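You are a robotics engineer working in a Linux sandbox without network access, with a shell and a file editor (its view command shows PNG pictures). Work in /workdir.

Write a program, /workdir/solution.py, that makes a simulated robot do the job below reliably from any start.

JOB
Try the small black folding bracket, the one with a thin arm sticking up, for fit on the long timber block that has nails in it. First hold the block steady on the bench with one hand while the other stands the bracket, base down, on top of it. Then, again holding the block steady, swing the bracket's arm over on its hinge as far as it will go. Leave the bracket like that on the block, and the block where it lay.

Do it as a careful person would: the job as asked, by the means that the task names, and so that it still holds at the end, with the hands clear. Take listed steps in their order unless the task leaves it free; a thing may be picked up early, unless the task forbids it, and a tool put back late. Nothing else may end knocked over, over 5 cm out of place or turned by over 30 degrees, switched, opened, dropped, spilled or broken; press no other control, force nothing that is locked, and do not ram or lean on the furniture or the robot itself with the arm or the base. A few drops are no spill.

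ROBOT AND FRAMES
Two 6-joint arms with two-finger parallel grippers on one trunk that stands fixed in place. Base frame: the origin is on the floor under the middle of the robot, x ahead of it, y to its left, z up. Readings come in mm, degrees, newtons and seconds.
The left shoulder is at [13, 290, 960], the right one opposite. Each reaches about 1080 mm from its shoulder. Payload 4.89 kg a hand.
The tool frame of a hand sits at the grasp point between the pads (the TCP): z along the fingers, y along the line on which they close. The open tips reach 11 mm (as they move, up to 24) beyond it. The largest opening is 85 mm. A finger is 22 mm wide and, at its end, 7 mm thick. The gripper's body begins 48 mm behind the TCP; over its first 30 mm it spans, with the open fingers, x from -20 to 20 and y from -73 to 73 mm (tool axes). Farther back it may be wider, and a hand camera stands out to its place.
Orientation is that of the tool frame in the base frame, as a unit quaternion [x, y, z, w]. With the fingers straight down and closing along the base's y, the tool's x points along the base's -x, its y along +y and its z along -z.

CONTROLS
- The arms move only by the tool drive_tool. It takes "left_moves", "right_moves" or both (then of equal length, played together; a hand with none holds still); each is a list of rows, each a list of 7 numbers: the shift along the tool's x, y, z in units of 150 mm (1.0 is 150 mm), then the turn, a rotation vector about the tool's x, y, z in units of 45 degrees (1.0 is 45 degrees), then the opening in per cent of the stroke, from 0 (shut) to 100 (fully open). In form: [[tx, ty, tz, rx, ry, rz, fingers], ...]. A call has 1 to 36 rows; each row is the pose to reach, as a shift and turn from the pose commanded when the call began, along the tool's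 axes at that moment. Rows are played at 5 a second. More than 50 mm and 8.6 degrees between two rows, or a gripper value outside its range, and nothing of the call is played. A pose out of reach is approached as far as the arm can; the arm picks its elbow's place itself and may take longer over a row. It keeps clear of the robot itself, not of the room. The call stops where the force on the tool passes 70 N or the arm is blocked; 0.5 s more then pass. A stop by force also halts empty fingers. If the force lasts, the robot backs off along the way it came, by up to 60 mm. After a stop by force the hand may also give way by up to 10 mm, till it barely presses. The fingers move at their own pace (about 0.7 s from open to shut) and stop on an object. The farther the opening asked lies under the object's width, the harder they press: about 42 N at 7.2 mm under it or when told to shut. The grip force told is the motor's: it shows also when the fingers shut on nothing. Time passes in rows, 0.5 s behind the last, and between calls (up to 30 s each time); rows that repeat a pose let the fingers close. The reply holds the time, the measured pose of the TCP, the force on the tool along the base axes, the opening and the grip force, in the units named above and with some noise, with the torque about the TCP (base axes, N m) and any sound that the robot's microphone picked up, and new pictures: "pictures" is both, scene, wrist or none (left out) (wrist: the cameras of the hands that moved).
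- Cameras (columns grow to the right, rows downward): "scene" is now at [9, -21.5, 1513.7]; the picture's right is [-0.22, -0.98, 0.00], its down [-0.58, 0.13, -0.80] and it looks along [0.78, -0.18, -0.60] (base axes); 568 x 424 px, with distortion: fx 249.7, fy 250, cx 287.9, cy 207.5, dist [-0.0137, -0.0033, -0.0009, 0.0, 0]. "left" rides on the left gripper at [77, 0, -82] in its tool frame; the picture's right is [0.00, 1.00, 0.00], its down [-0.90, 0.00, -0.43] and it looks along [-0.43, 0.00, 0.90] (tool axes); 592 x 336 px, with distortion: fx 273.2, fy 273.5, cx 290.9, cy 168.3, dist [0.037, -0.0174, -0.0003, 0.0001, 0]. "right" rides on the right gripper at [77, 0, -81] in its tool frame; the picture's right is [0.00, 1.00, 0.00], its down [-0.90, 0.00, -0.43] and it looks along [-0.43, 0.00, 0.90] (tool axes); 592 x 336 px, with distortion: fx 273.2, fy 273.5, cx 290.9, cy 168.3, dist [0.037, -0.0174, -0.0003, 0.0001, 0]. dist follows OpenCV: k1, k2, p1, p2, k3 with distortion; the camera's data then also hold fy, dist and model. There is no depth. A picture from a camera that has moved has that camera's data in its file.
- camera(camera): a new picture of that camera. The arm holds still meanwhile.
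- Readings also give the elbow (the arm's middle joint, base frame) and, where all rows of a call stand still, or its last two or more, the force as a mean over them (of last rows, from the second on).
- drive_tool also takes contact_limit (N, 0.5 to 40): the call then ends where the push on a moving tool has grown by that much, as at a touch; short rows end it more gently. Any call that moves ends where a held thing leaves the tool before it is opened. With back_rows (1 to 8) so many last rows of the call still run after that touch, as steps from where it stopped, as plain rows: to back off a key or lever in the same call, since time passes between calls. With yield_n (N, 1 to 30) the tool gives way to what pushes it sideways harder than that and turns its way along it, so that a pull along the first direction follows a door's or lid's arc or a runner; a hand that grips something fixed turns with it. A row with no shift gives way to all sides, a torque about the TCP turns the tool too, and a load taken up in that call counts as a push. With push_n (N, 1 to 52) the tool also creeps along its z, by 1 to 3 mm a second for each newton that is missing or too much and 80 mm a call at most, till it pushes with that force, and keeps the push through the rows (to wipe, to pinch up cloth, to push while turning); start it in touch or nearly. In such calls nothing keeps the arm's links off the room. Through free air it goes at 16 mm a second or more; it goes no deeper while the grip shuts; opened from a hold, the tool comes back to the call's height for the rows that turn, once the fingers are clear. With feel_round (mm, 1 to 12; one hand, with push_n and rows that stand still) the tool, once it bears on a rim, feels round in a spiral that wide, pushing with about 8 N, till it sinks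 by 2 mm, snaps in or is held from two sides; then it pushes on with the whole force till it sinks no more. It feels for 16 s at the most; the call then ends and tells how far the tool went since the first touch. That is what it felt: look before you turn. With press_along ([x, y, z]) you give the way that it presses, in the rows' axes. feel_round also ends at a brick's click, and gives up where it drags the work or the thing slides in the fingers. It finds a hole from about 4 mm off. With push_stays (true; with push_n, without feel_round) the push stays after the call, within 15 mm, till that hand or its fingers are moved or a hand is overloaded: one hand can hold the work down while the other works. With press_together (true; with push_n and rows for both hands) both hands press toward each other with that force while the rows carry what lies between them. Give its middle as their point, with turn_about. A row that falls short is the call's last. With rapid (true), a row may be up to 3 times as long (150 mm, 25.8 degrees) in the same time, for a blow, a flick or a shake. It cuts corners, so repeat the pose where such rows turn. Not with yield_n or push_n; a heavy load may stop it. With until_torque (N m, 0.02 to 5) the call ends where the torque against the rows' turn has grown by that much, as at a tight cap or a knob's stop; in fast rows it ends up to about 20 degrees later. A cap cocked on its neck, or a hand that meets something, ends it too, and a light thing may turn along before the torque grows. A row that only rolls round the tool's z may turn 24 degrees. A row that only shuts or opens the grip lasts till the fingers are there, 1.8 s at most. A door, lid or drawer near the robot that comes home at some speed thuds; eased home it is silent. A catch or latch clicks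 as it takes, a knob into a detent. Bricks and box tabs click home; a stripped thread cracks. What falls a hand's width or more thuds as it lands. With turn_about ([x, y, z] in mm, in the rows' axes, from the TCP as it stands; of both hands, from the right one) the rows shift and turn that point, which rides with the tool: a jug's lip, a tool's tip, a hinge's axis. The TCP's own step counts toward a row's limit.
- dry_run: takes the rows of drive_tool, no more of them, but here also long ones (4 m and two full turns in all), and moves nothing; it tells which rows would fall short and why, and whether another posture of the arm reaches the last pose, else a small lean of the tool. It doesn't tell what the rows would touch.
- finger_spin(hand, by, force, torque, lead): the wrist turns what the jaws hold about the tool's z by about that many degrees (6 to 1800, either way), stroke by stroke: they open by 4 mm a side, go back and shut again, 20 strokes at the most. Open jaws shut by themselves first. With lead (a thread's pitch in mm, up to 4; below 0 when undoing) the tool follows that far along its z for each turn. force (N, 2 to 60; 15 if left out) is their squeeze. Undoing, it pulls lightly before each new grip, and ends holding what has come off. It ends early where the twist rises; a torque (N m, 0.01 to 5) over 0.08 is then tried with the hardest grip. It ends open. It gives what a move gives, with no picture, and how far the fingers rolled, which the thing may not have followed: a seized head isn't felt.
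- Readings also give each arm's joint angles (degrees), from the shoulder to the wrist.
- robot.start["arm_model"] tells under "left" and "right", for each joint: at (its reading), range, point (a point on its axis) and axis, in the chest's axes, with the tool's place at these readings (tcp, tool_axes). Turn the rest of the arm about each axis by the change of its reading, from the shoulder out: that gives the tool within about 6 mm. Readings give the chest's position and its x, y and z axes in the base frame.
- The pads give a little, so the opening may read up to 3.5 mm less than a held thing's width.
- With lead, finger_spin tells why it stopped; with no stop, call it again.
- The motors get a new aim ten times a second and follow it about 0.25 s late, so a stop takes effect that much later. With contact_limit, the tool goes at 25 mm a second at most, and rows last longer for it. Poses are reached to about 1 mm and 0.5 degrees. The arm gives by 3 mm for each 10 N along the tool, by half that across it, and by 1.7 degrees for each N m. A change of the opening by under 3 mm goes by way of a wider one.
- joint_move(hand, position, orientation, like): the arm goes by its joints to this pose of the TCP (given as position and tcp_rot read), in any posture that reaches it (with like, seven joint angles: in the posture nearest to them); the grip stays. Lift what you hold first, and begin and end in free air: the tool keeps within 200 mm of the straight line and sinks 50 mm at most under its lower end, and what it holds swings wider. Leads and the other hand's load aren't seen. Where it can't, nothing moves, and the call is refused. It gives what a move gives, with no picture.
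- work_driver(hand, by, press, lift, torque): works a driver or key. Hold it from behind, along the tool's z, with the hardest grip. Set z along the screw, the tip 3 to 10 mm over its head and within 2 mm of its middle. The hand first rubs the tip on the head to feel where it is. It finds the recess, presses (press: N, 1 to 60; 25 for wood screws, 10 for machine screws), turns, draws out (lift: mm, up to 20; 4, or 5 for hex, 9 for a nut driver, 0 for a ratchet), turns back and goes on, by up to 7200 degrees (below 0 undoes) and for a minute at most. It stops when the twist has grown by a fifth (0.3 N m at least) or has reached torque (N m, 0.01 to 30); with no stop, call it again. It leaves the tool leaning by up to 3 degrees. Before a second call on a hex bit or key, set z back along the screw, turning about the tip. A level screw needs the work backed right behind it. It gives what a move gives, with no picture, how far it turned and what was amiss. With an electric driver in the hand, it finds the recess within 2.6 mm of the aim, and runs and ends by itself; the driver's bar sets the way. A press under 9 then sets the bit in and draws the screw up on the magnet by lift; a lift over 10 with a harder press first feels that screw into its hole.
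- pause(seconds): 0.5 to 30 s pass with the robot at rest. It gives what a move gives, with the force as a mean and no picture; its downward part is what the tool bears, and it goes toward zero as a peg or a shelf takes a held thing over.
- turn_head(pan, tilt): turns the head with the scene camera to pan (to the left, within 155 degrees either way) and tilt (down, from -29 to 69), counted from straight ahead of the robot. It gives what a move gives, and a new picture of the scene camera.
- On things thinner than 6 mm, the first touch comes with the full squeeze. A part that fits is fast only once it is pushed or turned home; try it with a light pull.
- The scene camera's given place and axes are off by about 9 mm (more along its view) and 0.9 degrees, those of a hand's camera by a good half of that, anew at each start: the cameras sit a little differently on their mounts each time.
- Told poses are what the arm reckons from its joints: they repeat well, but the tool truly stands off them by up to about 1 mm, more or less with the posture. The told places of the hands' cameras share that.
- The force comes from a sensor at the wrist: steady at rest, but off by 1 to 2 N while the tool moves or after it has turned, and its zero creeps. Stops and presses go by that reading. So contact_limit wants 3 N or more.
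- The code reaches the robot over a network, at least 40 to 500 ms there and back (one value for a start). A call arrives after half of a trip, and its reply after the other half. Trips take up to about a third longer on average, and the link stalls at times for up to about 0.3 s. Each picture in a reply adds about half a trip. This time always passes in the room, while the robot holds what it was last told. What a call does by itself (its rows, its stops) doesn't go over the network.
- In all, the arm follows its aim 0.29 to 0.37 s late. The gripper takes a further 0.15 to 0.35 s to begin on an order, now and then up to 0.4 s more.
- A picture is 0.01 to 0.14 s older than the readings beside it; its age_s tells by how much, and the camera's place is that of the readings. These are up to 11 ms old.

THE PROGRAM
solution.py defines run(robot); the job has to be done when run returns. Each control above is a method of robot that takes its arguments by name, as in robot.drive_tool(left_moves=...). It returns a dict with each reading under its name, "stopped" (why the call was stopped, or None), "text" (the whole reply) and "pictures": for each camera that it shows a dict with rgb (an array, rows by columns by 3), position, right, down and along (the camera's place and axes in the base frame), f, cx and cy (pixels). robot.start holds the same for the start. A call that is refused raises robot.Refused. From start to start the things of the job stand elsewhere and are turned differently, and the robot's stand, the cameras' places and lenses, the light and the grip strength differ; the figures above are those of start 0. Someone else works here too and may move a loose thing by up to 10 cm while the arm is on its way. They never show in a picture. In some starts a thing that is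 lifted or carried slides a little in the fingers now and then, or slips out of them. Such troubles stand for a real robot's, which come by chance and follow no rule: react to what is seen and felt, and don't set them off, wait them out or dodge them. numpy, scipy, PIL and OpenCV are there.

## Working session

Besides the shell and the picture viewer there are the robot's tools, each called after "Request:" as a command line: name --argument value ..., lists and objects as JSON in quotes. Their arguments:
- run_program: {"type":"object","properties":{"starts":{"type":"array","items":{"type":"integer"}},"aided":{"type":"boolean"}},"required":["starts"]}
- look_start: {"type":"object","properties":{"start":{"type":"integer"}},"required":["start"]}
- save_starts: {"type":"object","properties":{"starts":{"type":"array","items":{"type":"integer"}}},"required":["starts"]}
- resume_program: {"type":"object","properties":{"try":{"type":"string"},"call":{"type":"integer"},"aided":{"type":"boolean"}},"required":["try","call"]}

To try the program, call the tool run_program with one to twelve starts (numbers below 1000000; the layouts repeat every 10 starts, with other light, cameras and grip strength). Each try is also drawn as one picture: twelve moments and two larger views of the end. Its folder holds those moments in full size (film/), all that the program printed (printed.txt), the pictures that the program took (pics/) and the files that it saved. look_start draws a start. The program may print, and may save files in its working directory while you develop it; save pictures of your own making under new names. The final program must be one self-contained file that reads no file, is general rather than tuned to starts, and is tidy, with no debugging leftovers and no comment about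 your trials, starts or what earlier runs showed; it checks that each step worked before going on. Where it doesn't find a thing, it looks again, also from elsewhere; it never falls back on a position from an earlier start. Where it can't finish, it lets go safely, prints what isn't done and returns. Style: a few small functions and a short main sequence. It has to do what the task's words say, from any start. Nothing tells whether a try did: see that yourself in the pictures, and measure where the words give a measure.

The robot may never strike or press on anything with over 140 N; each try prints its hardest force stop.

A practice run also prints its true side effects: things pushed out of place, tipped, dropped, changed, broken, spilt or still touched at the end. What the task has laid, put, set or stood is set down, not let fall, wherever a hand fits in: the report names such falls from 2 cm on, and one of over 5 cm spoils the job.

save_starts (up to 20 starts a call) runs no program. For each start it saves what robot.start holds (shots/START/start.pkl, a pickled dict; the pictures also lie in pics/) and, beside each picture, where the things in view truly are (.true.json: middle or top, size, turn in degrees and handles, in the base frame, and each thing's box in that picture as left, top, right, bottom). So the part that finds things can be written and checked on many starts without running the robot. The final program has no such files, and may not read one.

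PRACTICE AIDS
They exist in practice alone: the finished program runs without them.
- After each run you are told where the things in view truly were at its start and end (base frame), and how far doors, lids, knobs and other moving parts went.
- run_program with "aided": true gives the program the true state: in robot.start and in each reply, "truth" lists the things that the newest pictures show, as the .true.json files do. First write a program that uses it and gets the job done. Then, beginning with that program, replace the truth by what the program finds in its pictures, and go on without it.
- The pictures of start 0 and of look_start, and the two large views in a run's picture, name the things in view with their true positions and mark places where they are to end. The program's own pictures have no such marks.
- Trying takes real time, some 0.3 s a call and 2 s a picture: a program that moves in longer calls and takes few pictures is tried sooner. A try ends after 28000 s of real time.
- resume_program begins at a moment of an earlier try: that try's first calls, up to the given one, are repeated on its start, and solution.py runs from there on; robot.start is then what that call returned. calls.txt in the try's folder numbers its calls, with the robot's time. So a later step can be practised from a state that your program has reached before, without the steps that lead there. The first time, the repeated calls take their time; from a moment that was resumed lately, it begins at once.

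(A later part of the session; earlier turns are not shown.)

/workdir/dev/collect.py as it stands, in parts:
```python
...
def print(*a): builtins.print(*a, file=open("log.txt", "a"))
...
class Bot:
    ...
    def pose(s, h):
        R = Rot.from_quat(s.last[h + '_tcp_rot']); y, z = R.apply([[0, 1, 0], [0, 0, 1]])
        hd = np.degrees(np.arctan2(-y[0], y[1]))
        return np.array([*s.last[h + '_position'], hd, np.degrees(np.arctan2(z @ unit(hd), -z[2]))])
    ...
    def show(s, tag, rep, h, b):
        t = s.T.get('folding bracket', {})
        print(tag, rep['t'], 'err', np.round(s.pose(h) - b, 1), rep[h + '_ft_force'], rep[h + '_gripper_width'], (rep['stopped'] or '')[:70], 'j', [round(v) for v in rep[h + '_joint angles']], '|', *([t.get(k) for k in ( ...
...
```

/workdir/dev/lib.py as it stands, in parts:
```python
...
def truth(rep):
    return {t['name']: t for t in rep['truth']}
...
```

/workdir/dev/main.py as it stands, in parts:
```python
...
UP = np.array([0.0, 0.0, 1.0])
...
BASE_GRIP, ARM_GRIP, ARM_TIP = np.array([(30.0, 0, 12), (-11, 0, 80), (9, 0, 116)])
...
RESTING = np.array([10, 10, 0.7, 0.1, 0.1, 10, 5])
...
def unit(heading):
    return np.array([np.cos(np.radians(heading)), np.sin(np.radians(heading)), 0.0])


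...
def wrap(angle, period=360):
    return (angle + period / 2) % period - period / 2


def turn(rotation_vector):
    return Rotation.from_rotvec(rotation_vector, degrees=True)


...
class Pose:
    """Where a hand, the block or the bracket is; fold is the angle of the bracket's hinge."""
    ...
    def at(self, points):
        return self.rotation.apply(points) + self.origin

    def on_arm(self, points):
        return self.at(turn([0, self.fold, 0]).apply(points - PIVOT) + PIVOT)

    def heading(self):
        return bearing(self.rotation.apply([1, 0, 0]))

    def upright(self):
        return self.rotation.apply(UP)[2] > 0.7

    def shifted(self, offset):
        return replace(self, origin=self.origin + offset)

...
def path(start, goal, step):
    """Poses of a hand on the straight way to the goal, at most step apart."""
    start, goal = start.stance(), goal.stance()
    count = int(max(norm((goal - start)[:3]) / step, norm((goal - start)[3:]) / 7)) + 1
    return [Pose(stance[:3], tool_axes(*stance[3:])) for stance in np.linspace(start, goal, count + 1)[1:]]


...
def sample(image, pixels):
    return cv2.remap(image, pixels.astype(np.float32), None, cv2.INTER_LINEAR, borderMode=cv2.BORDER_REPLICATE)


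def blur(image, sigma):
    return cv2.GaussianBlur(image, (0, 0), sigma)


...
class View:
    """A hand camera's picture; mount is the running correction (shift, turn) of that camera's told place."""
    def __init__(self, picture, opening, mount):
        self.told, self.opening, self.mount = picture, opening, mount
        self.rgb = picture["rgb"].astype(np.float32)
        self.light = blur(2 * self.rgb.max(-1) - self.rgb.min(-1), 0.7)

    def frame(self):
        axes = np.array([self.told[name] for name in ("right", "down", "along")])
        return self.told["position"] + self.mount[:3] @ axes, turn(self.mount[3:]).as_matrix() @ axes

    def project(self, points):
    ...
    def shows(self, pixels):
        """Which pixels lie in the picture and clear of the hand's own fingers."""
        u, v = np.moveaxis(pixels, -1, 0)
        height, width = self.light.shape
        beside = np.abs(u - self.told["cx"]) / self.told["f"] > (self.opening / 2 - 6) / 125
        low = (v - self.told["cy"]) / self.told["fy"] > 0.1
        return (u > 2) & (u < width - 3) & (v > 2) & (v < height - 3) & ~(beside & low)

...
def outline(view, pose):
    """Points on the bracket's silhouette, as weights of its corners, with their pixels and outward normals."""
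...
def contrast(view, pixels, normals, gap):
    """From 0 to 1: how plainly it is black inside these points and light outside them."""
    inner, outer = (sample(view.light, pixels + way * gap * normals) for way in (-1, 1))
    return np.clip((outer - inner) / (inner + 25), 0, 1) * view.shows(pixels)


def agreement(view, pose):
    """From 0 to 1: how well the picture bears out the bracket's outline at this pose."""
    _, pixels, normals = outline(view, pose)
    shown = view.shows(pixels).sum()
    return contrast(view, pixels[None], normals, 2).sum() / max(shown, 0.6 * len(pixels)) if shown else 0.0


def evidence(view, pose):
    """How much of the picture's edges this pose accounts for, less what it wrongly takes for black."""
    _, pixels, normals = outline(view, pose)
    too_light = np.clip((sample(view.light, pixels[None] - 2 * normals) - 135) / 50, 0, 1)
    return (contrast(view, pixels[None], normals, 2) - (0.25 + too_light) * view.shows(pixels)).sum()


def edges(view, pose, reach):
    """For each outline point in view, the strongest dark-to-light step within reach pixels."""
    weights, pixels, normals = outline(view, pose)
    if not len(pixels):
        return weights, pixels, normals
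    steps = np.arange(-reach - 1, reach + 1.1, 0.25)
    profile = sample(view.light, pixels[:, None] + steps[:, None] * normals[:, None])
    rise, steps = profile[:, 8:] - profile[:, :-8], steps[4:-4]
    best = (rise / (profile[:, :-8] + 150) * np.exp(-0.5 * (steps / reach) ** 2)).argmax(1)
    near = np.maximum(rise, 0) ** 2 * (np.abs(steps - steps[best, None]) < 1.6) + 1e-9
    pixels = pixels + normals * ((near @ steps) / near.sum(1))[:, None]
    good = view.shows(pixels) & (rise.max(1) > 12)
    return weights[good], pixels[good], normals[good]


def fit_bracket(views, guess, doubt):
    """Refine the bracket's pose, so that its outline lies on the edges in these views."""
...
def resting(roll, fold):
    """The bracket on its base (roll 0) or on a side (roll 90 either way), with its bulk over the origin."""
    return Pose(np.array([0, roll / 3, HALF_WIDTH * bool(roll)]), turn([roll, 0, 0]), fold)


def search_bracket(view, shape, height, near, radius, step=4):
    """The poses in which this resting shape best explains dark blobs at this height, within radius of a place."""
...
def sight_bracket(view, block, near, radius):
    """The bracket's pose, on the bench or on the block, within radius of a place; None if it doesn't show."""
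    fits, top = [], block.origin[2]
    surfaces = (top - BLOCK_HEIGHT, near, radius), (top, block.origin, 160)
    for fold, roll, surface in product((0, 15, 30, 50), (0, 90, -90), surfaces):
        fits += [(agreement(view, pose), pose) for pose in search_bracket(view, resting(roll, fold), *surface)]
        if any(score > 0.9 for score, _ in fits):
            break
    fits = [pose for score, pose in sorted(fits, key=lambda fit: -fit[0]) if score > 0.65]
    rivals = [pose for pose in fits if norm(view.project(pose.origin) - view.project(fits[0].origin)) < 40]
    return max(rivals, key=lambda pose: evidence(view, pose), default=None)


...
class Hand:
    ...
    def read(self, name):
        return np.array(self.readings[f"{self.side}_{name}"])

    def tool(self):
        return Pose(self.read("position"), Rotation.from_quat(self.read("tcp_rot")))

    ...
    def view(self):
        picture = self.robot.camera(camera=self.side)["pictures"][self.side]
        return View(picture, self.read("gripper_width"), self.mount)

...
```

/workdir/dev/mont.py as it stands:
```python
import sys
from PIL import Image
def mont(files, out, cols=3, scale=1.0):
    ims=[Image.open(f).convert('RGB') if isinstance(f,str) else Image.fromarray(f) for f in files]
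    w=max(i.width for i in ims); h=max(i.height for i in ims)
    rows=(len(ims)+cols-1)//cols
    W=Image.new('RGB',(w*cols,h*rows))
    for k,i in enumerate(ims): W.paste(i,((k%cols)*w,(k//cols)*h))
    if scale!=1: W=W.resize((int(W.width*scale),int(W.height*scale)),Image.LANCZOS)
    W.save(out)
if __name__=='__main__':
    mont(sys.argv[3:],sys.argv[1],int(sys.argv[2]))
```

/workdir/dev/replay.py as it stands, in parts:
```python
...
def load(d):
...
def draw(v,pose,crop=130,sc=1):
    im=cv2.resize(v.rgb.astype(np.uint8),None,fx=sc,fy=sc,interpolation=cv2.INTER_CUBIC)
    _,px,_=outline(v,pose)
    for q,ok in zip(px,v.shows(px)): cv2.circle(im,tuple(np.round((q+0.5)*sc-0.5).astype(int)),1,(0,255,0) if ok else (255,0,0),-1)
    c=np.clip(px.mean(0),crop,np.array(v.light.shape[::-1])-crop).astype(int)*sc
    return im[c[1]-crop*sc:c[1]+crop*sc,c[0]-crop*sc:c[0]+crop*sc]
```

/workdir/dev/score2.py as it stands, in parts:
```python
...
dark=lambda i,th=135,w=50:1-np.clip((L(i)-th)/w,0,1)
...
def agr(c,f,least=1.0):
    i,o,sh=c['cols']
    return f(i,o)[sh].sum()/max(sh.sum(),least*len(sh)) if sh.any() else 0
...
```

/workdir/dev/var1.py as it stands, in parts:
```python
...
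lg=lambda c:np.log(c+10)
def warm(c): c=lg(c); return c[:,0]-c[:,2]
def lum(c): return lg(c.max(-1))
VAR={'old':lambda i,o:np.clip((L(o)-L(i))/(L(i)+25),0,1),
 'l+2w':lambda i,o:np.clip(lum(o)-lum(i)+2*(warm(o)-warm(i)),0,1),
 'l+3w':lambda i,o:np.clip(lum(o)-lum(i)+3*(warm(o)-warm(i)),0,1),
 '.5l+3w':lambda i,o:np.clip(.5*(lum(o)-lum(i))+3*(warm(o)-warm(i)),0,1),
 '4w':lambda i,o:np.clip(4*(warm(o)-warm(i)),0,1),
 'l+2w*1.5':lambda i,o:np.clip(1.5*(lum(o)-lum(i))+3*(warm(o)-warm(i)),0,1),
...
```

View /workdir/m0.png

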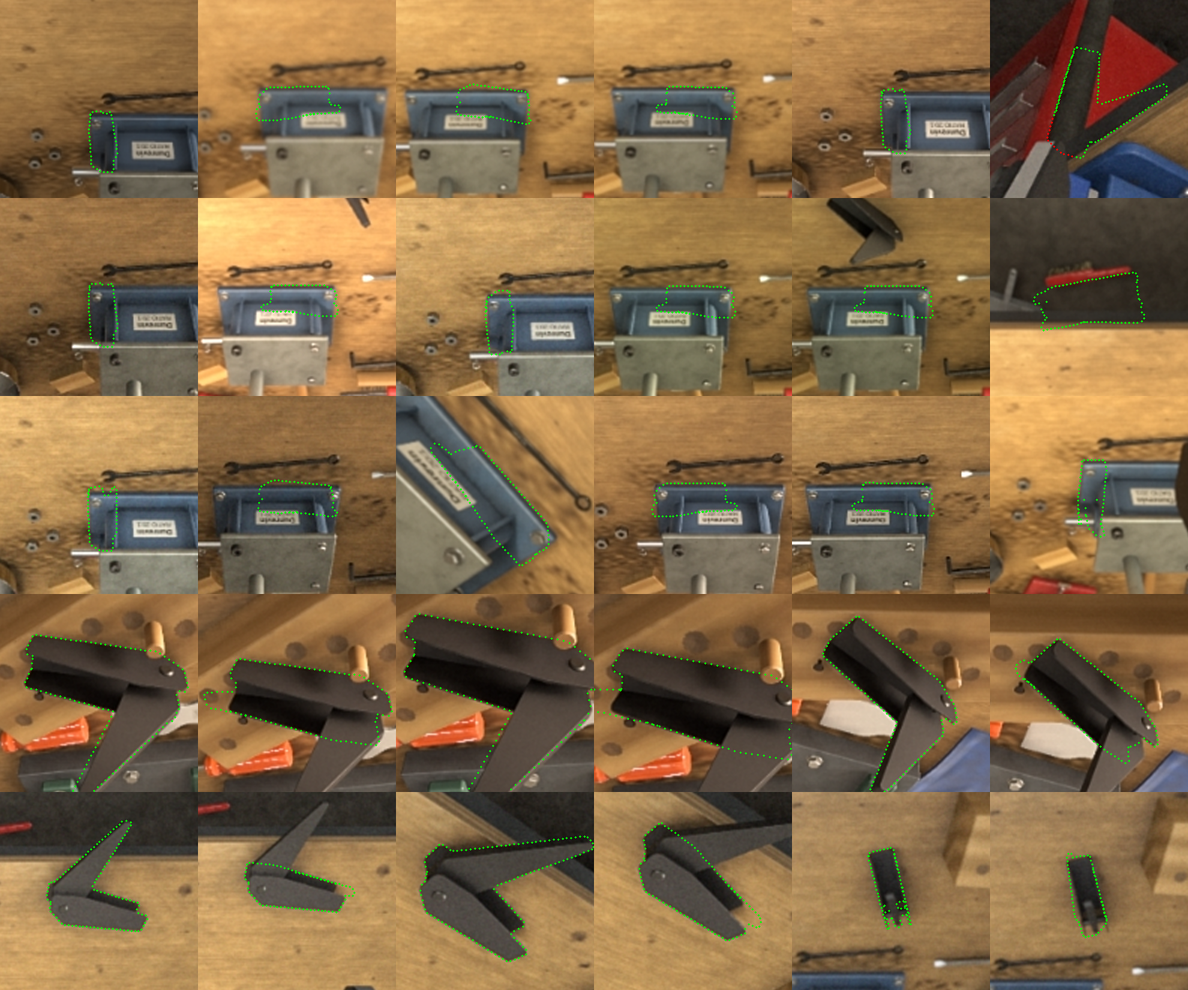

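```bash
cd /workdir; cat > /tmp/v.py <<'E'
import sys; sys.path.insert(0,'/workdir/dev')
from score2 import *
W={}
for s in F:
    r=[c for c in s['C'] if c['right'] and c['cols'][2].mean()>0.9]
    if r: i,o,sh=r[0]['cols']; W.setdefault(s['run'].split('start')[1],[]).append([*np.percentile(warm(i),[5,50,95]),*np.percentile(warm(o),[10,50])])
print({k:np.round(np.mean(v,0),2).tolist() for k,v in W.items()})
def base(k): return lambda i,o:np.clip(lum(o)-lum(i)+k*(abs(warm(o))-abs(warm(i))),0,1)
V={'old':VAR['old']}
for k in(2,3):
  for g in(-0.1,-0.15,-0.2):
    V[f'a{k}g{g}']=lambda i,o,k=k,g=g:base(k)(i,o)*(warm(i)>g)
V['a3g.1wood']=lambda i,o:base(3)(i,o)*(warm(i)>-.1)*(warm(o)>.15)
V['a3g.1nored']=lambda i,o:base(3)(i,o)*(warm(i)>-.1)*(lg(o)[:,0]-lg(o)[:,1]<.55)
V['w3g.1']=lambda i,o:VAR['l+3w'](i,o)*(warm(i)>-.1)
V['a3g.1dark']=lambda i,o:base(3)(i,o)*(warm(i)>-.1)*dark(i,150,1)
for kind in('look','close'):
    print(kind)
    for name,f in V.items():
        T=[];X=[];bad=0
        for s in F:
            if s['kind']!=kind: continue
            a=[(agr(c,f),c) for c in s['C']]
            r=[x for x,c in a if c['right'] and c['cols'][2].mean()>0.9]
            X.append(max([(x,s['run'][2:3]+s['run'][9:],s['i']) for x,c in a if c['d']>130],default=(0,0,0)))
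            if r: T.append(max(r)); bad+=T[-1]<max([x for x,c in a if not c['right']],default=0)
        print(f'  {name:12}',len(T),'true',np.round(np.percentile(T,[0,5,25,50]),2),'false',np.round(np.percentile([x[0] for x in X],[50,75,95,100]),2),bad,[x[1:] for x in sorted(X)[-4:]])
E
python3 /tmp/v.py
```

```text
{'104': [0.24, 0.36, 0.64, 0.6, 0.67], '106': [0.26, 0.43, 0.61, 0.43, 0.66], '111': [0.18, 0.35, 0.55, 0.48, 0.55], '102': [0.2, 0.46, 0.62, 0.56, 0.58], '108': [0.22, 0.41, 0.6, 0.55, 0.63], '112': [0.07, 0.23, 0.4, 0.37, 0.47], '113': [0.14, 0.27, 0.46, 0.42, 0.55], '114': [0.18, 0.3, 0.58, 0.38, 0.68], '115': [0.16, 0.23, 0.41, 0.41, 0.56], '116': [0.47, 0.64, 0.72, 0.69, 0.72], '117': [0.33, 0.43, 0.65, 0.56, 0.7], '118': [0.43, 0.65, 0.79, 0.66, 0.69], '0': [0.27, 0.47, 0.7, 0.58, 0.63], '200': [0.24, 0.42, 0.63, 0.57, 0.62], '201': [0.3, 0.43, 0.67, 0.6, 0.65], '202': [0.09, 0.47, 0.69, 0.36, 0.67], '203': [0.24, 0.3, 0.57, 0.51, 0.58], '204': [0.18, 0.29, 0.61, 0.16, 0.64], '205': [0.22, 0.28, 0.44, 0.46, 0.58], '206': [0.17, 0.37, 0.5, 0.35, 0.55], '207': [0.24, 0.34, 0.56, 0.55, 0.58], '208': [0.26, 0.45, 0.61, 0.53, 0.61], '209': [0.34, 0.5, 0.82, 0.52, 0.7]}
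look
  old          43 true [0.57 0.63 0.83 0.91] false [0.55 0.58 0.66 0.7 ] 2 [('2116', 20), ('8118', 34), ('8118', 46), ('0104', 75)]
  a2g-0.1      43 true [0.75 0.78 0.92 0.95] false [0.54 0.59 0.67 0.71] 2 [('8118', 34), ('2116', 20), ('8118', 46), ('0104', 75)]
  a2g-0.15     43 true [0.75 0.78 0.92 0.95] false [0.56 0.62 0.7  0.73] 2 [('2116', 20), ('2118', 20), ('8118', 34), ('0104', 75)]
  a2g-0.2      43 true [0.75 0.78 0.92 0.95] false [0.58 0.63 0.71 0.74] 2 [('2118', 20), ('2116', 20), ('8118', 34), ('0104', 75)]
  a3g-0.1      43 true [0.79 0.83 0.94 0.97] false [0.56 0.61 0.7  0.72] 2 [('2116', 20), ('8118', 46), ('2118', 20), ('0104', 75)]
  a3g-0.15     43 true [0.79 0.83 0.94 0.97] false [0.58 0.63 0.72 0.74] 2 [('2116', 20), ('2118', 20), ('8118', 34), ('0104', 75)]
  a3g-0.2      43 true [0.79 0.83 0.94 0.97] false [0.6  0.65 0.73 0.75] 2 [('2118', 20), ('8118', 34), ('2116', 20), ('0104', 75)]
  a3g.1wood    43 true [0.79 0.83 0.94 0.97] false [0.54 0.57 0.7  0.72] 2 [('2116', 20), ('2118', 20), ('8118', 46), ('0104', 75)]
  a3g.1nored   43 true [0.79 0.83 0.94 0.97] false [0.54 0.59 0.68 0.72] 2 [('8118', 34), ('2116', 20), ('2118', 20), ('0104', 75)]
  w3g.1        43 true [0.79 0.83 0.94 0.97] false [0.55 0.6  0.7  0.72] 2 [('2116', 20), ('8118', 46), ('2118', 20), ('0104', 75)]
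  a3g.1dark    43 true [0.75 0.77 0.91 0.95] false [0.53 0.58 0.66 0.72] 3 [('1205', 40), ('8118', 34), ('8118', 46), ('0104', 75)]
close
  old          79 true [0.63 0.76 0.84 0.92] false [0.39 0.51 0.58 0.66] 5 [('0106', 44), ('1205', 53), ('7112', 52), ('1205', 92)]
  a2g-0.1      79 true [0.69 0.81 0.92 0.97] false [0.41 0.51 0.59 0.71] 4 [('0111', 40), ('0106', 40), ('0106', 44), ('1205', 92)]
  a2g-0.15     79 true [0.69 0.81 0.92 0.97] false [0.41 0.52 0.59 0.71] 4 [('0111', 40), ('0106', 40), ('0106', 44), ('1205', 92)]
  a2g-0.2      79 true [0.69 0.81 0.92 0.97] false [0.43 0.52 0.59 0.71] 4 [('0111', 40), ('0106', 40), ('0106', 44), ('1205', 92)]
  a3g-0.1      79 true [0.7  0.81 0.94 0.97] false [0.43 0.53 0.62 0.73] 4 [('0111', 40), ('0106', 44), ('0106', 40), ('1205', 92)]
  a3g-0.15     79 true [0.7  0.81 0.94 0.97] false [0.43 0.53 0.62 0.73] 4 [('0111', 40), ('0106', 44), ('0106', 40), ('1205', 92)]
  a3g-0.2      79 true [0.7  0.81 0.94 0.97] false [0.45 0.54 0.62 0.73] 4 [('0111', 40), ('0106', 44), ('0106', 40), ('1205', 92)]
  a3g.1wood    79 true [0.69 0.76 0.91 0.97] false [0.41 0.51 0.6  0.72] 4 [('1203', 40), ('0106', 40), ('0106', 44), ('1205', 92)]
  a3g.1nored   79 true [0.7  0.81 0.93 0.97] false [0.39 0.51 0.58 0.65] 5 [('1209', 22), ('0111', 40), ('0106', 44), ('0106', 40)]
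  w3g.1        79 true [0.7  0.81 0.92 0.97] false [0.42 0.53 0.62 0.73] 4 [('0111', 40), ('0106', 40), ('0106', 44), ('1205', 92)]
  a3g.1dark    79 true [0.7  0.81 0.91 0.96] false [0.37 0.51 0.58 0.67] 3 [('0106', 44), ('0106', 40), ('0111', 40), ('1205', 92)]
```

```bash
cd /workdir; cat > /tmp/v.py <<'E'
import sys; sys.path.insert(0,'/workdir/dev')
from score2 import *
def base(k): return lambda i,o:np.clip(lum(o)-lum(i)+k*(warm(o)-warm(i)),0,1)
def ab(k): return lambda i,o:np.clip(lum(o)-lum(i)+k*abs(warm(o)-warm(i)),0,1)
def pos(k): return lambda i,o:np.clip(lum(o)-lum(i)+k*np.maximum(0,warm(o)-warm(i)),0,1)
V={'old':VAR['old']}
for k in(2,3):
  for g in(0.45,0.55,0.65):
    V[f'w{k}g{g}']=lambda i,o,k=k,g=g:base(k)(i,o)*(warm(o)-warm(i)<g)
V['p2']=lambda i,o:pos(2)(i,o)*(warm(o)-warm(i)<.55)
V['p3']=lambda i,o:pos(3)(i,o)*(warm(o)-warm(i)<.55)
V['w3 0']=lambda i,o:base(3)(i,o)*(warm(i)>0)
V['w3 .05']=lambda i,o:base(3)(i,o)*(warm(i)>0.05)
V['w3 0 .55']=lambda i,o:base(3)(i,o)*(warm(i)>0)*(warm(o)-warm(i)<.55)
for kind in('look','close'):
    print(kind)
    for name,f in V.items():
        T=[];X=[];bad=0
        for s in F:
            if s['kind']!=kind: continue
            a=[(agr(c,f),c) for c in s['C']]
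            r=[x for x,c in a if c['right'] and c['cols'][2].mean()>0.9]
            X.append(max([(x,s['run'][2:3]+s['run'][9:],s['i']) for x,c in a if c['d']>130],default=(0,0,0)))
            if r: T.append(max(r)); bad+=T[-1]<max([x for x,c in a if not c['right']],default=0)
        print(f'  {name:12}',len(T),'true',np.round(np.percentile(T,[0,5,25,50]),2),'false',np.round(np.percentile([x[0] for x in X],[50,75,95,100]),2),bad,[x[1:] for x in sorted(X)[-4:]])
E
python3 /tmp/v.py
```

```text
look
  old          43 true [0.57 0.63 0.83 0.91] false [0.55 0.58 0.66 0.7 ] 2 [('2116', 20), ('8118', 34), ('8118', 46), ('0104', 75)]
  w2g0.45      43 true [0.75 0.77 0.9  0.95] false [0.51 0.53 0.56 0.62] 2 [('1205', 20), ('0104', 73), ('1202', 20), ('2113', 20)]
  w2g0.55      43 true [0.75 0.78 0.91 0.95] false [0.53 0.55 0.59 0.62] 2 [('1205', 20), ('1205', 30), ('1202', 20), ('2113', 20)]
  w2g0.65      43 true [0.75 0.78 0.91 0.95] false [0.56 0.59 0.64 0.66] 2 [('1205', 30), ('0106', 42), ('2116', 20), ('1205', 20)]
  w3g0.45      43 true [0.78 0.8  0.93 0.96] false [0.54 0.57 0.61 0.64] 2 [('0106', 42), ('1205', 20), ('1205', 30), ('2113', 20)]
  w3g0.55      43 true [0.79 0.83 0.94 0.96] false [0.57 0.61 0.64 0.66] 2 [('2116', 20), ('1205', 30), ('1202', 20), ('1205', 20)]
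  w3g0.65      43 true [0.79 0.83 0.94 0.97] false [0.61 0.64 0.71 0.73] 2 [('2116', 20), ('0106', 42), ('1205', 30), ('1205', 20)]
  p2           43 true [0.75 0.78 0.92 0.96] false [0.54 0.56 0.6  0.63] 2 [('1202', 20), ('0104', 73), ('2108', 86), ('2113', 20)]
  p3           43 true [0.79 0.84 0.95 0.97] false [0.58 0.62 0.65 0.66] 2 [('1205', 30), ('2113', 20), ('1205', 20), ('1202', 20)]
  w3 0         43 true [0.79 0.83 0.94 0.97] false [0.41 0.52 0.62 0.72] 2 [('1209', 20), ('2113', 20), ('8118', 46), ('0104', 75)]
  w3 .05       43 true [0.79 0.83 0.92 0.96] false [0.41 0.49 0.61 0.72] 2 [('8118', 42), ('2113', 20), ('8118', 46), ('0104', 75)]
  w3 0 .55     43 true [0.79 0.83 0.94 0.96] false [0.38 0.47 0.54 0.63] 2 [('0104', 73), ('8118', 38), ('0106', 48), ('2113', 20)]
close
  old          79 true [0.63 0.76 0.84 0.92] false [0.39 0.51 0.58 0.66] 5 [('0106', 44), ('1205', 53), ('7112', 52), ('1205', 92)]
  w2g0.45      79 true [0.48 0.7  0.85 0.95] false [0.34 0.5  0.59 0.68] 7 [('0106', 40), ('0106', 44), ('0111', 40), ('7112', 52)]
  w2g0.55      79 true [0.69 0.79 0.88 0.96] false [0.38 0.52 0.59 0.69] 4 [('0106', 40), ('0111', 40), ('0106', 44), ('7112', 52)]
  w2g0.65      79 true [0.69 0.8  0.89 0.96] false [0.4  0.52 0.59 0.69] 4 [('0106', 40), ('0111', 40), ('0106', 44), ('7112', 52)]
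  w3g0.45      79 true [0.49 0.71 0.85 0.96] false [0.37 0.52 0.61 0.72] 8 [('1209', 22), ('0106', 40), ('0111', 40), ('7112', 52)]
  w3g0.55      79 true [0.7  0.8  0.89 0.97] false [0.39 0.53 0.62 0.73] 6 [('0111', 40), ('0106', 40), ('0106', 44), ('7112', 52)]
  w3g0.65      79 true [0.7  0.81 0.89 0.97] false [0.42 0.54 0.62 0.73] 4 [('0111', 40), ('0106', 40), ('0106', 44), ('7112', 52)]
  p2           79 true [0.7  0.81 0.9  0.97] false [0.39 0.53 0.61 0.69] 2 [('0111', 40), ('1205', 53), ('0106', 44), ('7112', 52)]
  p3           79 true [0.72 0.82 0.92 0.98] false [0.42 0.56 0.64 0.73] 2 [('0111', 40), ('0106', 44), ('0106', 40), ('7112', 52)]
  w3 0         79 true [0.7  0.81 0.92 0.97] false [0.28 0.5  0.61 0.73] 4 [('0111', 40), ('0106', 40), ('0106', 44), ('1205', 92)]
  w3 .05       79 true [0.7  0.81 0.92 0.97] false [0.28 0.49 0.61 0.73] 4 [('1203', 40), ('0106', 40), ('0106', 44), ('1205', 92)]
  w3 0 .55     79 true [0.7  0.8  0.89 0.97] false [0.27 0.46 0.59 0.64] 6 [('1209', 22), ('0111', 40), ('0106', 40), ('0106', 44)]
```

```bash
cd /workdir; cat > /tmp/v.py <<'E'
import sys; sys.path.insert(0,'/workdir/dev')
from score2 import *
def pos(k): return lambda i,o:np.clip(lum(o)-lum(i)+k*np.maximum(0,warm(o)-warm(i)),0,1)*(warm(o)-warm(i)<.55)
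f=pos(3)
def ev(c,a,b,th):
    i,o,sh=c['cols']; return (f(i,o)-a-b*(1-dark(i,th)))[sh].sum()
for a,b,th in[(0.25,1,135),(0.25,0,135),(0.35,0,135),(0.45,0,135),(0.55,0,135),(0.35,1,135),(0.35,.5,135),(0.45,.5,150),(0.15,1,135)]:
    ok=0;miss=[];wrong=[];none=0;ghost=[]
    for s in F:
        A=sorted([(agr(c,f),k,c) for k,c in enumerate(s['C'])],key=lambda e:-e[0]); A=[c for x,k,c in A if x>0.68]
        r=[c for c in s['C'] if c['right'] and c['cols'][2].mean()>0.9]; tag=(s['run'][1:3]+s['run'][9:],s['i'],s['kind'][0])
        if not A:
            if r: miss.append(tag)
            else: none+=1
            continue
        c=max([c for c in A if norm(c['px']-A[0]['px'])<40],key=lambda c:ev(c,a,b,th))
        if c['right']: ok+=1
        elif r: wrong.append(tag)
        else: ghost.append((*tag,round(c['d'])))
    print(a,b,th,'ok',ok,'none',none,'miss',miss,'wrong',wrong)
print('ghost',ghost)
E
python3 /tmp/v.py
```

```text
0.25 1 135 ok 126 none 36 miss [] wrong [('18111', 33, 'l')]
0.25 0 135 ok 126 none 36 miss [] wrong [('18111', 33, 'l')]
0.35 0 135 ok 126 none 36 miss [] wrong [('18111', 33, 'l')]
0.45 0 135 ok 125 none 36 miss [] wrong [('15115', 42, 'l'), ('18111', 33, 'l')]
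0.55 0 135 ok 125 none 36 miss [] wrong [('15115', 42, 'l'), ('18111', 33, 'l')]
0.35 1 135 ok 125 none 36 miss [] wrong [('10106', 40, 'c'), ('18111', 33, 'l')]
0.35 0.5 135 ok 126 none 36 miss [] wrong [('18111', 33, 'l')]
0.45 0.5 150 ok 126 none 36 miss [] wrong [('18111', 33, 'l')]
0.15 1 135 ok 127 none 36 miss [] wrong []
ghost []
```

```bash
cd /workdir; cat > /tmp/v.py <<'E'
import sys; sys.path.insert(0,'/workdir/dev')
from score2 import *
def pos(k): return lambda i,o:np.clip(lum(o)-lum(i)+k*np.maximum(0,warm(o)-warm(i)),0,1)*(warm(o)-warm(i)<.55)
f=pos(3)
def ev(c,a,b,th):
    i,o,sh=c['cols']; return (f(i,o)-a-b*(1-dark(i,th)))[sh].sum()
for a,b,th in[(0.25,1,135),(0.25,0,135),(0.35,0,135),(0.15,0,135),(0.35,1,135),(0.15,1,135),(0.15,1,160),(0.25,1,160)]:
    M=[]
    for s in F:
        if s['kind']!='close': continue
        A=[c for c in s['C'] if agr(c,f)>0.68]
        r=[ev(c,a,b,th) for c in A if c['right']]; w=[(ev(c,a,b,th),c) for c in A if not c['right']]
        if r and w:
            e,c=max(w,key=lambda e:e[0]); M.append((round(float(e/max(r)),2),s['run'][1:3]+s['run'][9:],s['i'],c['k'][1],round(c['d']),round(c['p'].fold)))
    print(a,b,th,len(M),sorted(M)[-5:])
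E
python3 /tmp/v.py
```

```text
0.25 1 135 79 [(0.74, '14106', 40, 0, 2, 13), (0.75, '15113', 64, 0, 1, 56), (0.77, '18117', 36, 0, 3, 15), (0.88, '12108', 88, -90, 16, 17), (1.0, '10106', 40, 0, 56, 33)]
0.25 0 135 79 [(0.85, '21202', 40, 0, 1, 57), (0.86, '18115', 92, 0, 1, 21), (0.87, '10106', 44, -90, 91, 33), (0.88, '18117', 36, 0, 3, 15), (0.9, '10106', 40, 0, 2, 11)]
0.35 0 135 79 [(0.83, '19112', 40, 0, 1, 56), (0.85, '21202', 40, 0, 1, 57), (0.86, '18117', 36, 0, 3, 15), (0.88, '10106', 40, 0, 2, 11), (0.88, '10106', 44, 0, 2, 58)]
0.15 0 135 79 [(0.85, '21202', 40, 0, 1, 57), (0.87, '10106', 44, -90, 91, 33), (0.89, '18115', 92, 0, 1, 21), (0.9, '18117', 36, 0, 3, 15), (0.92, '10106', 40, 0, 2, 11)]
0.35 1 135 79 [(0.71, '21200', 68, 0, 2, 56), (0.72, '15113', 64, 0, 1, 56), (0.73, '18117', 36, 0, 3, 15), (0.87, '12108', 88, -90, 16, 17), (1.02, '10106', 40, 0, 56, 33)]
0.15 1 135 79 [(0.77, '14106', 40, 0, 2, 13), (0.77, '15113', 64, 0, 1, 56), (0.8, '18117', 36, 0, 3, 15), (0.88, '12108', 88, -90, 16, 17), (0.99, '10106', 40, 0, 56, 33)]
0.15 1 160 79 [(0.78, '10106', 44, -90, 91, 33), (0.79, '15113', 64, 0, 1, 2), (0.8, '18117', 36, 0, 3, 15), (0.84, '12108', 88, -90, 16, 17), (0.95, '10106', 40, 0, 56, 33)]
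0.25 1 160 79 [(0.76, '10106', 44, -90, 91, 33), (0.77, '18117', 36, 0, 3, 15), (0.78, '15113', 64, 0, 1, 56), (0.83, '12108', 88, -90, 16, 17), (0.95, '10106', 40, 0, 56, 33)]
```

```bash
cd /workdir; cp dev/main.py dev/main_v2.py; python3 - <<'E'
p='/workdir/dev/main.py'; s=open(p).read()
def rep(a,b):
    global s
    assert s.count(a)==1,(s.count(a),a); s=s.replace(a,b)
rep('''        self.light = blur(2 * self.rgb.max(-1) - self.rgb.min(-1), 0.7)
''','''        self.light = blur(2 * self.rgb.max(-1) - self.rgb.min(-1), 0.7)
        logs = np.log(blur(self.rgb, 0.7) + 10)
        self.tone = np.dstack([logs.max(-1), logs[..., 0] - logs[..., 2]])
''')
rep('''    """From 0 to 1: how plainly it is black inside these points and light outside them."""
    inner, outer = (sample(view.light, pixels + way * gap * normals) for way in (-1, 1))
    return np.clip((outer - inner) / (inner + 25), 0, 1) * view.shows(pixels)
''','''    """From 0 to 1: how plainly it is lighter and warmer outside these points than inside, where it isn't blue."""
    inner, outer = (sample(view.tone, pixels + way * gap * normals) for way in (-1, 1))
    lighter, warmer = np.moveaxis(outer - inner, -1, 0)
    return np.clip(lighter + 3 * np.maximum(warmer, 0), 0, 1) * (warmer < 0.55) * view.shows(pixels)
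''')
rep('''def agreement(view, pose):
    """From 0 to 1: how well the picture bears out the bracket's outline at this pose."""
    _, pixels, normals = outline(view, pose)
    shown = view.shows(pixels).sum()
    return contrast(view, pixels[None], normals, 2).sum() / max(shown, 0.6 * len(pixels)) if shown else 0.0
''','''def agreement(view, pose, share=1.0):
    """From 0 to 1: how well the picture bears out the bracket's outline, of which this share has to show."""
    _, pixels, normals = outline(view, pose)
    shown = view.shows(pixels).sum()
    return contrast(view, pixels[None], normals, 2).sum() / max(shown, share * len(pixels)) if shown else 0.0
''')
rep('''    """How much of the picture's edges this pose accounts for, less what it wrongly takes for black."""
    _, pixels, normals = outline(view, pose)
    too_light = np.clip((sample(view.light, pixels[None] - 2 * normals) - 135) / 50, 0, 1)
    return (contrast(view, pixels[None], normals, 2) - (0.25 + too_light) * view.shows(pixels)).sum()
''','''    """How much of the picture's edges this pose accounts for, less the outline that meets none."""
    _, pixels, normals = outline(view, pose)
    return (contrast(view, pixels[None], normals, 2) - 0.35 * view.shows(pixels)).sum()
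''')
rep('if score > 0.65]','if score > 0.68]')
rep('if any(score > 0.9 for score, _ in fits):','if any(score > 0.93 for score, _ in fits):')
open(p,'w').write(s)
E
cat > dev/evalsight.py <<'E'
import sys,time,os; os.environ['OMP_NUM_THREADS']=os.environ['OPENBLAS_NUM_THREADS']='1'; sys.path.insert(0,'/workdir/dev')
from replay import *
cv2.setNumThreads(1)
from multiprocessing import Pool
def fix(v):
    w=View(dict(v.told,rgb=v.rgb),v.opening,v.mount); w.truth=v.truth; w.tool=v.tool; w.where=v.where; return w
def right(v,p):
    t=v.truth['folding bracket']; a=v.truth['bracket arm']
    return norm(p.at(18*UP)-t['centre'])<12 and abs(wrap(p.heading()-t['yaw']))<7 and (not a or abs(p.fold-a['now'])<8) and p.upright()==(t['tilt']<20)
def one(s):
    v=fix(s['view']); pos,axes=v.frame(); t=time.process_time()
    near,rad=(np.array([13,-290,960.]),1000) if s['kind']=='look' else (pos+300*axes[2],150)
    p=sight_bracket(v,s['block'],near,rad)
    vis=any(right(v,c[3]) and v.shows(outline(v,c[3])[1]).mean()>0.9 for c in s['C'])
    return s['run'],s['i'],s['kind'],vis,p and right(v,p),p and round(agreement(v,p),2),round(time.process_time()-t),p
if __name__=='__main__':
    D=pickle.load(open('/tmp/c2.pkl','rb'))
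    with Pool(2) as p: R=p.map(one,D,1)
    pickle.dump(R,open('/tmp/r2.pkl','wb'))
    for r in R:
        if r[3] and not r[4] or r[4] is not None and not r[4]: print(r[:7])
    print(sum(bool(r[4]) for r in R),len(R),np.percentile([r[6] for r in R if r[4]],[50,75,90]),np.percentile([r[5] for r in R if r[4]],[0,5,25]))
E
time python3 dev/evalsight.py
```

```text
Still running in the background as job /tmp/bash_jobs.1000/7ed0220eb142 (pid 5319).
```

```bash
cd /workdir; J=/tmp/bash_jobs.1000/7ed0220eb142; ls $J; cat $J/rc $J/stdout $J/stderr 2>/dev/null; ps aux | grep evalsight | head -5; diff dev/main_v2.py dev/main.py | head -60
```

```text
pid
rc
stderr
stdout
waiter
0
('010_start104', 73, 'look', False, np.False_, np.float64(0.8), 20)
('018_start111', 33, 'look', True, np.False_, np.float64(0.86), 30)
126 163 [ 2.   12.75 27.  ] [0.70999998 0.79       0.92      ]

real	14m49.642s
user	29m12.866s
sys	0m1.120s
agent     5534  0.0  0.0   4320  2700 ?        S    11:52   0:00 grep evalsight
157a158,159
>         logs = np.log(blur(self.rgb, 0.7) + 10)
>         self.tone = np.dstack([logs.max(-1), logs[..., 0] - logs[..., 2]])
285,287c287,290
<     """From 0 to 1: how plainly it is black inside these points and light outside them."""
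<     inner, outer = (sample(view.light, pixels + way * gap * normals) for way in (-1, 1))
<     return np.clip((outer - inner) / (inner + 25), 0, 1) * view.shows(pixels)
---
>     """From 0 to 1: how plainly it is lighter and warmer outside these points than inside, where it isn't blue."""
>     inner, outer = (sample(view.tone, pixels + way * gap * normals) for way in (-1, 1))
>     lighter, warmer = np.moveaxis(outer - inner, -1, 0)
>     return np.clip(lighter + 3 * np.maximum(warmer, 0), 0, 1) * (warmer < 0.55) * view.shows(pixels)
290,291c293,294
< def agreement(view, pose):
<     """From 0 to 1: how well the picture bears out the bracket's outline at this pose."""
---
> def agreement(view, pose, share=1.0):
>     """From 0 to 1: how well the picture bears out the bracket's outline, of which this share has to show."""
294c297
<     return contrast(view, pixels[None], normals, 2).sum() / max(shown, 0.6 * len(pixels)) if shown else 0.0
---
>     return contrast(view, pixels[None], normals, 2).sum() / max(shown, share * len(pixels)) if shown else 0.0
298c301
<     """How much of the picture's edges this pose accounts for, less what it wrongly takes for black."""
---
>     """How much of the picture's edges this pose accounts for, less the outline that meets none."""
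300,301c303
<     too_light = np.clip((sample(view.light, pixels[None] - 2 * normals) - 135) / 50, 0, 1)
<     return (contrast(view, pixels[None], normals, 2) - (0.25 + too_light) * view.shows(pixels)).sum()
---
>     return (contrast(view, pixels[None], normals, 2) - 0.35 * view.shows(pixels)).sum()
370c372
<         if any(score > 0.9 for score, _ in fits):
---
>         if any(score > 0.93 for score, _ in fits):
372c374
<     fits = [pose for score, pose in sorted(fits, key=lambda fit: -fit[0]) if score > 0.65]
---
>     fits = [pose for score, pose in sorted(fits, key=lambda fit: -fit[0]) if score > 0.68]
```

```bash
cd /workdir; cat > /tmp/v.py <<'E'
import sys; sys.path.insert(0,'/workdir/dev')
from evalsight import *
D=pickle.load(open('/tmp/c2.pkl','rb')); R=pickle.load(open('/tmp/r2.pkl','rb')); ims=[]
for s,r in zip(D,R):
    if r[4] is not None and not r[4]:
        v=fix(s['view']); print(r[:7],np.round(r[7].origin),r[7].upright(),r[7].fold,v.truth['folding bracket'],s['fresh']); ims.append(draw(v,r[7],120,2))
mont(ims,'/workdir/m0.png',2)
E
python3 /tmp/v.py
```

```text
('010_start104', 73, 'look', False, np.False_, np.float64(0.8), 20) [536. 271. 956.] False 60.239218671925066 {'name': 'folding bracket', 'centre': [752.0, 158.0, 1026.0], 'size': [108.0, 32.0, 36.0], 'yaw': 77.0, 'tilt': 90, 'foot_top_z': [1010.0, 1042.0]} True
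('018_start111', 33, 'look', True, np.False_, np.float64(0.86), 30) [ 787. -116.  956.] False 60.70945690045065 {'name': 'folding bracket', 'centre': [793.0, -134.0, 958.0], 'size': [108.0, 32.0, 36.0], 'yaw': -164.0, 'tilt': 0, 'foot_top_z': [940.0, 976.0]} True
```

View /workdir/m0.png

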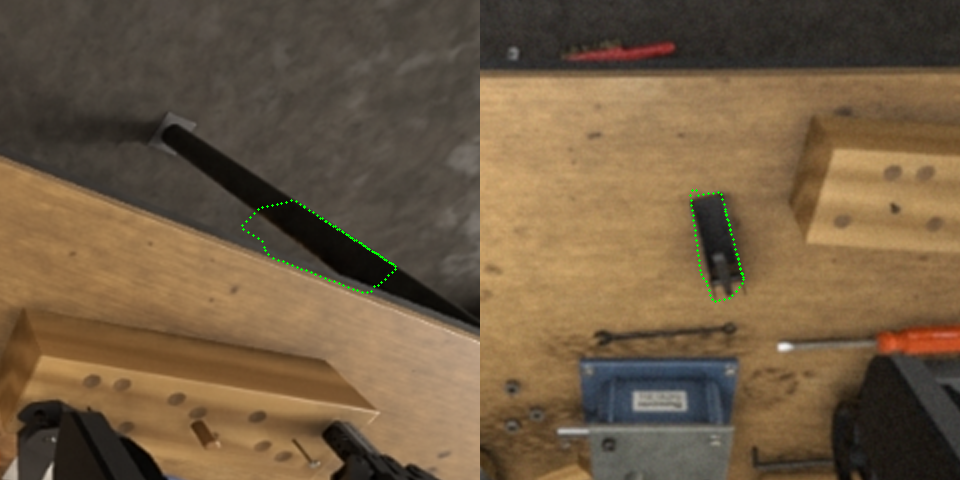

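```bash
cd /workdir; cat > /tmp/v.py <<'E'
import sys; sys.path.insert(0,'/workdir/dev')
from evalsight import *
D=pickle.load(open('/tmp/c2.pkl','rb')); R=pickle.load(open('/tmp/r2.pkl','rb'))
def around(v,p,g):
    _,px,n=outline(v,p); return np.median(sample(v.tone,px[None]+g*n)[0,:,1])
T=[];X=[]
for s,r in zip(D,R):
    v=fix(s['view']); t=v.truth['folding bracket']
    if r[4]: T.append([around(v,r[7],g) for g in(2,6)]+[r[0][1:3]+r[0][9:],r[1]])
    c=[(agreement(v,p),k,p) for k,p in enumerate([c[3] for c in s['C']]+[r[7]]*(r[7] is not None)) if norm(p.origin[:2]-t['centre'][:2])>130]
    if c:
        a,_,p=max(c)
        if a>0.62: X.append((round(float(a),2),r[0][1:3]+r[0][9:],r[1],r[2],np.round(p.origin).tolist(),[round(float(around(v,p,g)),2) for g in(2,6)]))
print([[round(float(x),2) for x in t[:2]]+t[2:] for t in sorted(T,key=lambda t:t[1])[:6]])
for x in sorted(X)[::-1]: print(x)
E
python3 /tmp/v.py
```

```text
[[0.39, 0.44, '17112', 62], [0.42, 0.46, '17112', 50], [0.47, 0.5, '12115', 20], [0.47, 0.51, '12112', 20], [0.46, 0.51, '17112', 34], [0.48, 0.53, '15115', 34]]
(0.8, '10104', 73, 'look', [536.0, 271.0, 956.0], [0.19, 0.21])
(0.73, '17112', 52, 'close', [842.0, -211.0, 940.0], [0.44, 0.53])
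(0.66, '21205', 30, 'look', [901.0, -245.0, 940.0], [0.17, 0.2])
(0.66, '21205', 20, 'look', [889.0, -259.0, 956.0], [0.17, 0.2])
(0.66, '21202', 20, 'look', [883.0, -257.0, 956.0], [0.17, 0.2])
(0.66, '12113', 20, 'look', [805.0, 298.0, 940.0], [0.29, 0.45])
(0.65, '12116', 20, 'look', [886.0, -256.0, 956.0], [0.21, 0.27])
(0.65, '12108', 86, 'look', [949.0, -323.0, 956.0], [0.15, 0.19])
(0.65, '10111', 40, 'close', [868.0, 44.0, 956.0], [0.37, 0.49])
(0.65, '10106', 44, 'close', [696.0, 340.0, 956.0], [0.65, 0.74])
(0.65, '10106', 40, 'close', [698.0, 324.0, 956.0], [0.55, 0.5])
(0.64, '21205', 53, 'close', [1038.0, 170.0, 956.0], [0.08, 0.09])
(0.64, '15113', 36, 'close', [892.0, -264.0, 940.0], [0.46, 0.61])
(0.64, '10106', 42, 'look', [899.0, -140.0, 940.0], [0.18, 0.24])
(0.63, '21208', 20, 'look', [949.0, -325.0, 956.0], [0.16, 0.19])
(0.63, '21207', 20, 'look', [951.0, -319.0, 956.0], [0.07, 0.11])
(0.63, '21205', 32, 'look', [922.0, -152.0, 956.0], [0.16, 0.2])
(0.63, '19114', 20, 'look', [949.0, -276.0, 956.0], [0.19, 0.21])
(0.63, '18117', 34, 'look', [944.0, -308.0, 956.0], [0.19, 0.24])
(0.62, '18115', 65, 'look', [885.0, -261.0, 956.0], [0.11, 0.13])
(0.62, '12108', 20, 'look', [939.0, -304.0, 956.0], [0.15, 0.18])
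(0.62, '10104', 69, 'look', [938.0, -264.0, 956.0], [0.17, 0.19])
```

```bash
cd /workdir; cat > /tmp/v.py <<'E'
import sys; sys.path.insert(0,'/workdir/dev')
from evalsight import *
S=pickle.load(open('/tmp/set.pkl','rb')); rng=np.random.default_rng(0); A={1:[],2:[]}; X={1:[],2:[]}; seen=set(); last=None
for s in S:
    if s['kind']!='pick' or not s['true']: continue
    v=fix(s['view']); p=s['true']; dist=norm(v.tool.origin-p.on_arm(ARM_GRIP))
    if dist>110 or s['run']=='021_start205' and s['i']<190: continue
    k=1 if dist>40 else 2
    sh=v.shows(outline(v,p)[1]).mean()
    A[k].append((round(float(agreement(v,p,.6)),2),round(float(agreement(v,p)),2),round(float(sh),2),s['run'][1:3]+s['run'][9:],s['i']))
    for d in(8,15,25,50,100):
        q=Pose(p.origin+d*unit(rng.uniform(0,360)),turn(rng.normal(0,5)*UP)*p.rotation,p.fold)
        f=fit_bracket([v],q,RESTING*[.15,.15,1,1,1,.15,.3])
        X[k].append((d,norm(f.origin-p.origin),agreement(v,f,.6),agreement(v,f)))
for k in(1,2):
    print(k,len(A[k]),sorted(A[k])[:6],'min shown',min(a[2] for a in A[k]), 'min all',min(a[1] for a in A[k])); x=np.array(X[k])
    for d in(8,15,25,50,100):
        m=(x[:,0]==d)&(x[:,1]>5); print('  ',d,m.sum(),np.round(np.percentile(x[m,2],[50,90,100]),2),np.round(np.percentile(x[m,3],[50,90,100]),2))
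E
python3 /tmp/v.py
```

```text
1 64 [(0.79, 0.79, 1.0, '15113', 54), (0.8, 0.8, 1.0, '19114', 25), (0.81, 0.81, 1.0, '15113', 67), (0.81, 0.81, 1.0, '19112', 25), (0.83, 0.83, 1.0, '21205', 190), (0.84, 0.71, 0.84, '20106', 25)] min shown 0.84 min all 0.71
   8 20 [0.7  0.8  0.83] [0.7  0.78 0.81]
   15 64 [0.23 0.72 0.76] [0.23 0.71 0.76]
   25 64 [0.16 0.55 0.65] [0.16 0.53 0.65]
   50 64 [0.08 0.3  0.49] [0.06 0.23 0.49]
   100 64 [0.05 0.16 0.34] [0.03 0.12 0.34]
2 64 [(0.77, 0.77, 1.0, '19112', 27), (0.82, 0.79, 0.96, '21205', 192), (0.83, 0.54, 0.65, '20106', 27), (0.84, 0.82, 0.98, '12108', 92), (0.85, 0.85, 1.0, '19114', 27), (0.86, 0.81, 0.94, '15113', 69)] min shown 0.65 min all 0.54
   8 35 [0.26 0.78 0.81] [0.23 0.75 0.81]
   15 64 [0.16 0.69 0.81] [0.13 0.66 0.77]
   25 64 [0.17 0.5  0.79] [0.13 0.49 0.76]
   50 64 [0.06 0.22 0.43] [0.04 0.17 0.38]
   100 64 [0.02 0.16 0.39] [0.01 0.1  0.27]
```

```bash
cd /workdir; python3 - <<'E'
p='/workdir/dev/main.py'; s=open(p).read()
def rep(a,b):
    global s
    assert s.count(a)==1,(s.count(a),a); s=s.replace(a,b)
rep('''def edges(view, pose, reach):''','''def amid_wood(view, pose):
    _, pixels, normals = outline(view, pose)
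    return np.median(sample(view.tone, pixels[None] + 6 * normals)[..., 1]) > 0.3


def edges(view, pose, reach):''')
rep('''        fits += [(agreement(view, pose), pose) for pose in search_bracket(view, resting(roll, fold), *surface)]
        if any(score > 0.93 for score, _ in fits):
            break
    fits = [pose for score, pose in sorted(fits, key=lambda fit: -fit[0]) if score > 0.68]
    rivals = [pose for pose in fits if norm(view.project(pose.origin) - view.project(fits[0].origin)) < 40]
''','''        fits += [pose for pose in search_bracket(view, resting(roll, fold), *surface)
                 if agreement(view, pose) > 0.68 and amid_wood(view, pose)]
        fits.sort(key=lambda pose: -agreement(view, pose))
        if fits and agreement(view, fits[0]) > 0.93:
            break
    rivals = [pose for pose in fits if norm(view.project(pose.origin) - view.project(fits[0].origin)) < 40]
''')
open(p,'w').write(s)
E
cat > /tmp/v.py <<'E'
import sys; sys.path.insert(0,'/workdir/dev')
from evalsight import *
S=pickle.load(open('/tmp/set.pkl','rb')); ims=[]; side=None; rng=np.random.default_rng(0)
for s in S:
    w=s['view'].where
    if s['kind']=='close': side=s; b=None
    if s['kind']=='pick' and 'right_bracket' in w and s['run']>'017' and s['run']!='021_start205':
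        sv=fix(side['view']); v=fix(s['view'])
        if b is None: pos,axes=sv.frame(); b=sight_bracket(sv,side['block'],pos+300*axes[2],150); c=fit_bracket([sv,v],b,RESTING)
        F=[agreement(v,c.shifted(d*unit(rng.uniform(0,360))),.6) for d in (15,15,30,30,60,60)]
        print(s['run'],s['i'],w.split('>')[-3],round(agreement(v,c,.6),2),round(agreement(v,c),2),round(v.shows(outline(v,c)[1]).mean(),2),np.round(F,2)); ims.append(draw(v,c,160,1))
mont(ims,'/workdir/m0.png',4,0.9)
E
python3 /tmp/v.py
```

```text
017_start112 39 fetch 0.98 0.98 1.0 [0.07 0.05 0.03 0.27 0.03 0.05]
017_start112 54 tip_up 0.95 0.95 1.0 [0.36 0.06 0.07 0.13 0.03 0.06]Traceback (most recent call last):
  File "/tmp/v.py", line 9, in <module>
    if b is None: pos,axes=sv.frame(); b=sight_bracket(sv,side['block'],pos+300*axes[2],150); c=fit_bracket([sv,v],b,RESTING)
                                                                                                ~~~~~~~~~~~^^^^^^^^^^^^^^^^^^
  File "/workdir/dev/main.py", line 328, in fit_bracket
    axes = turn(guess.heading() * UP)
                ^^^^^^^^^^^^^
AttributeError: 'NoneType' object has no attribute 'heading'
```

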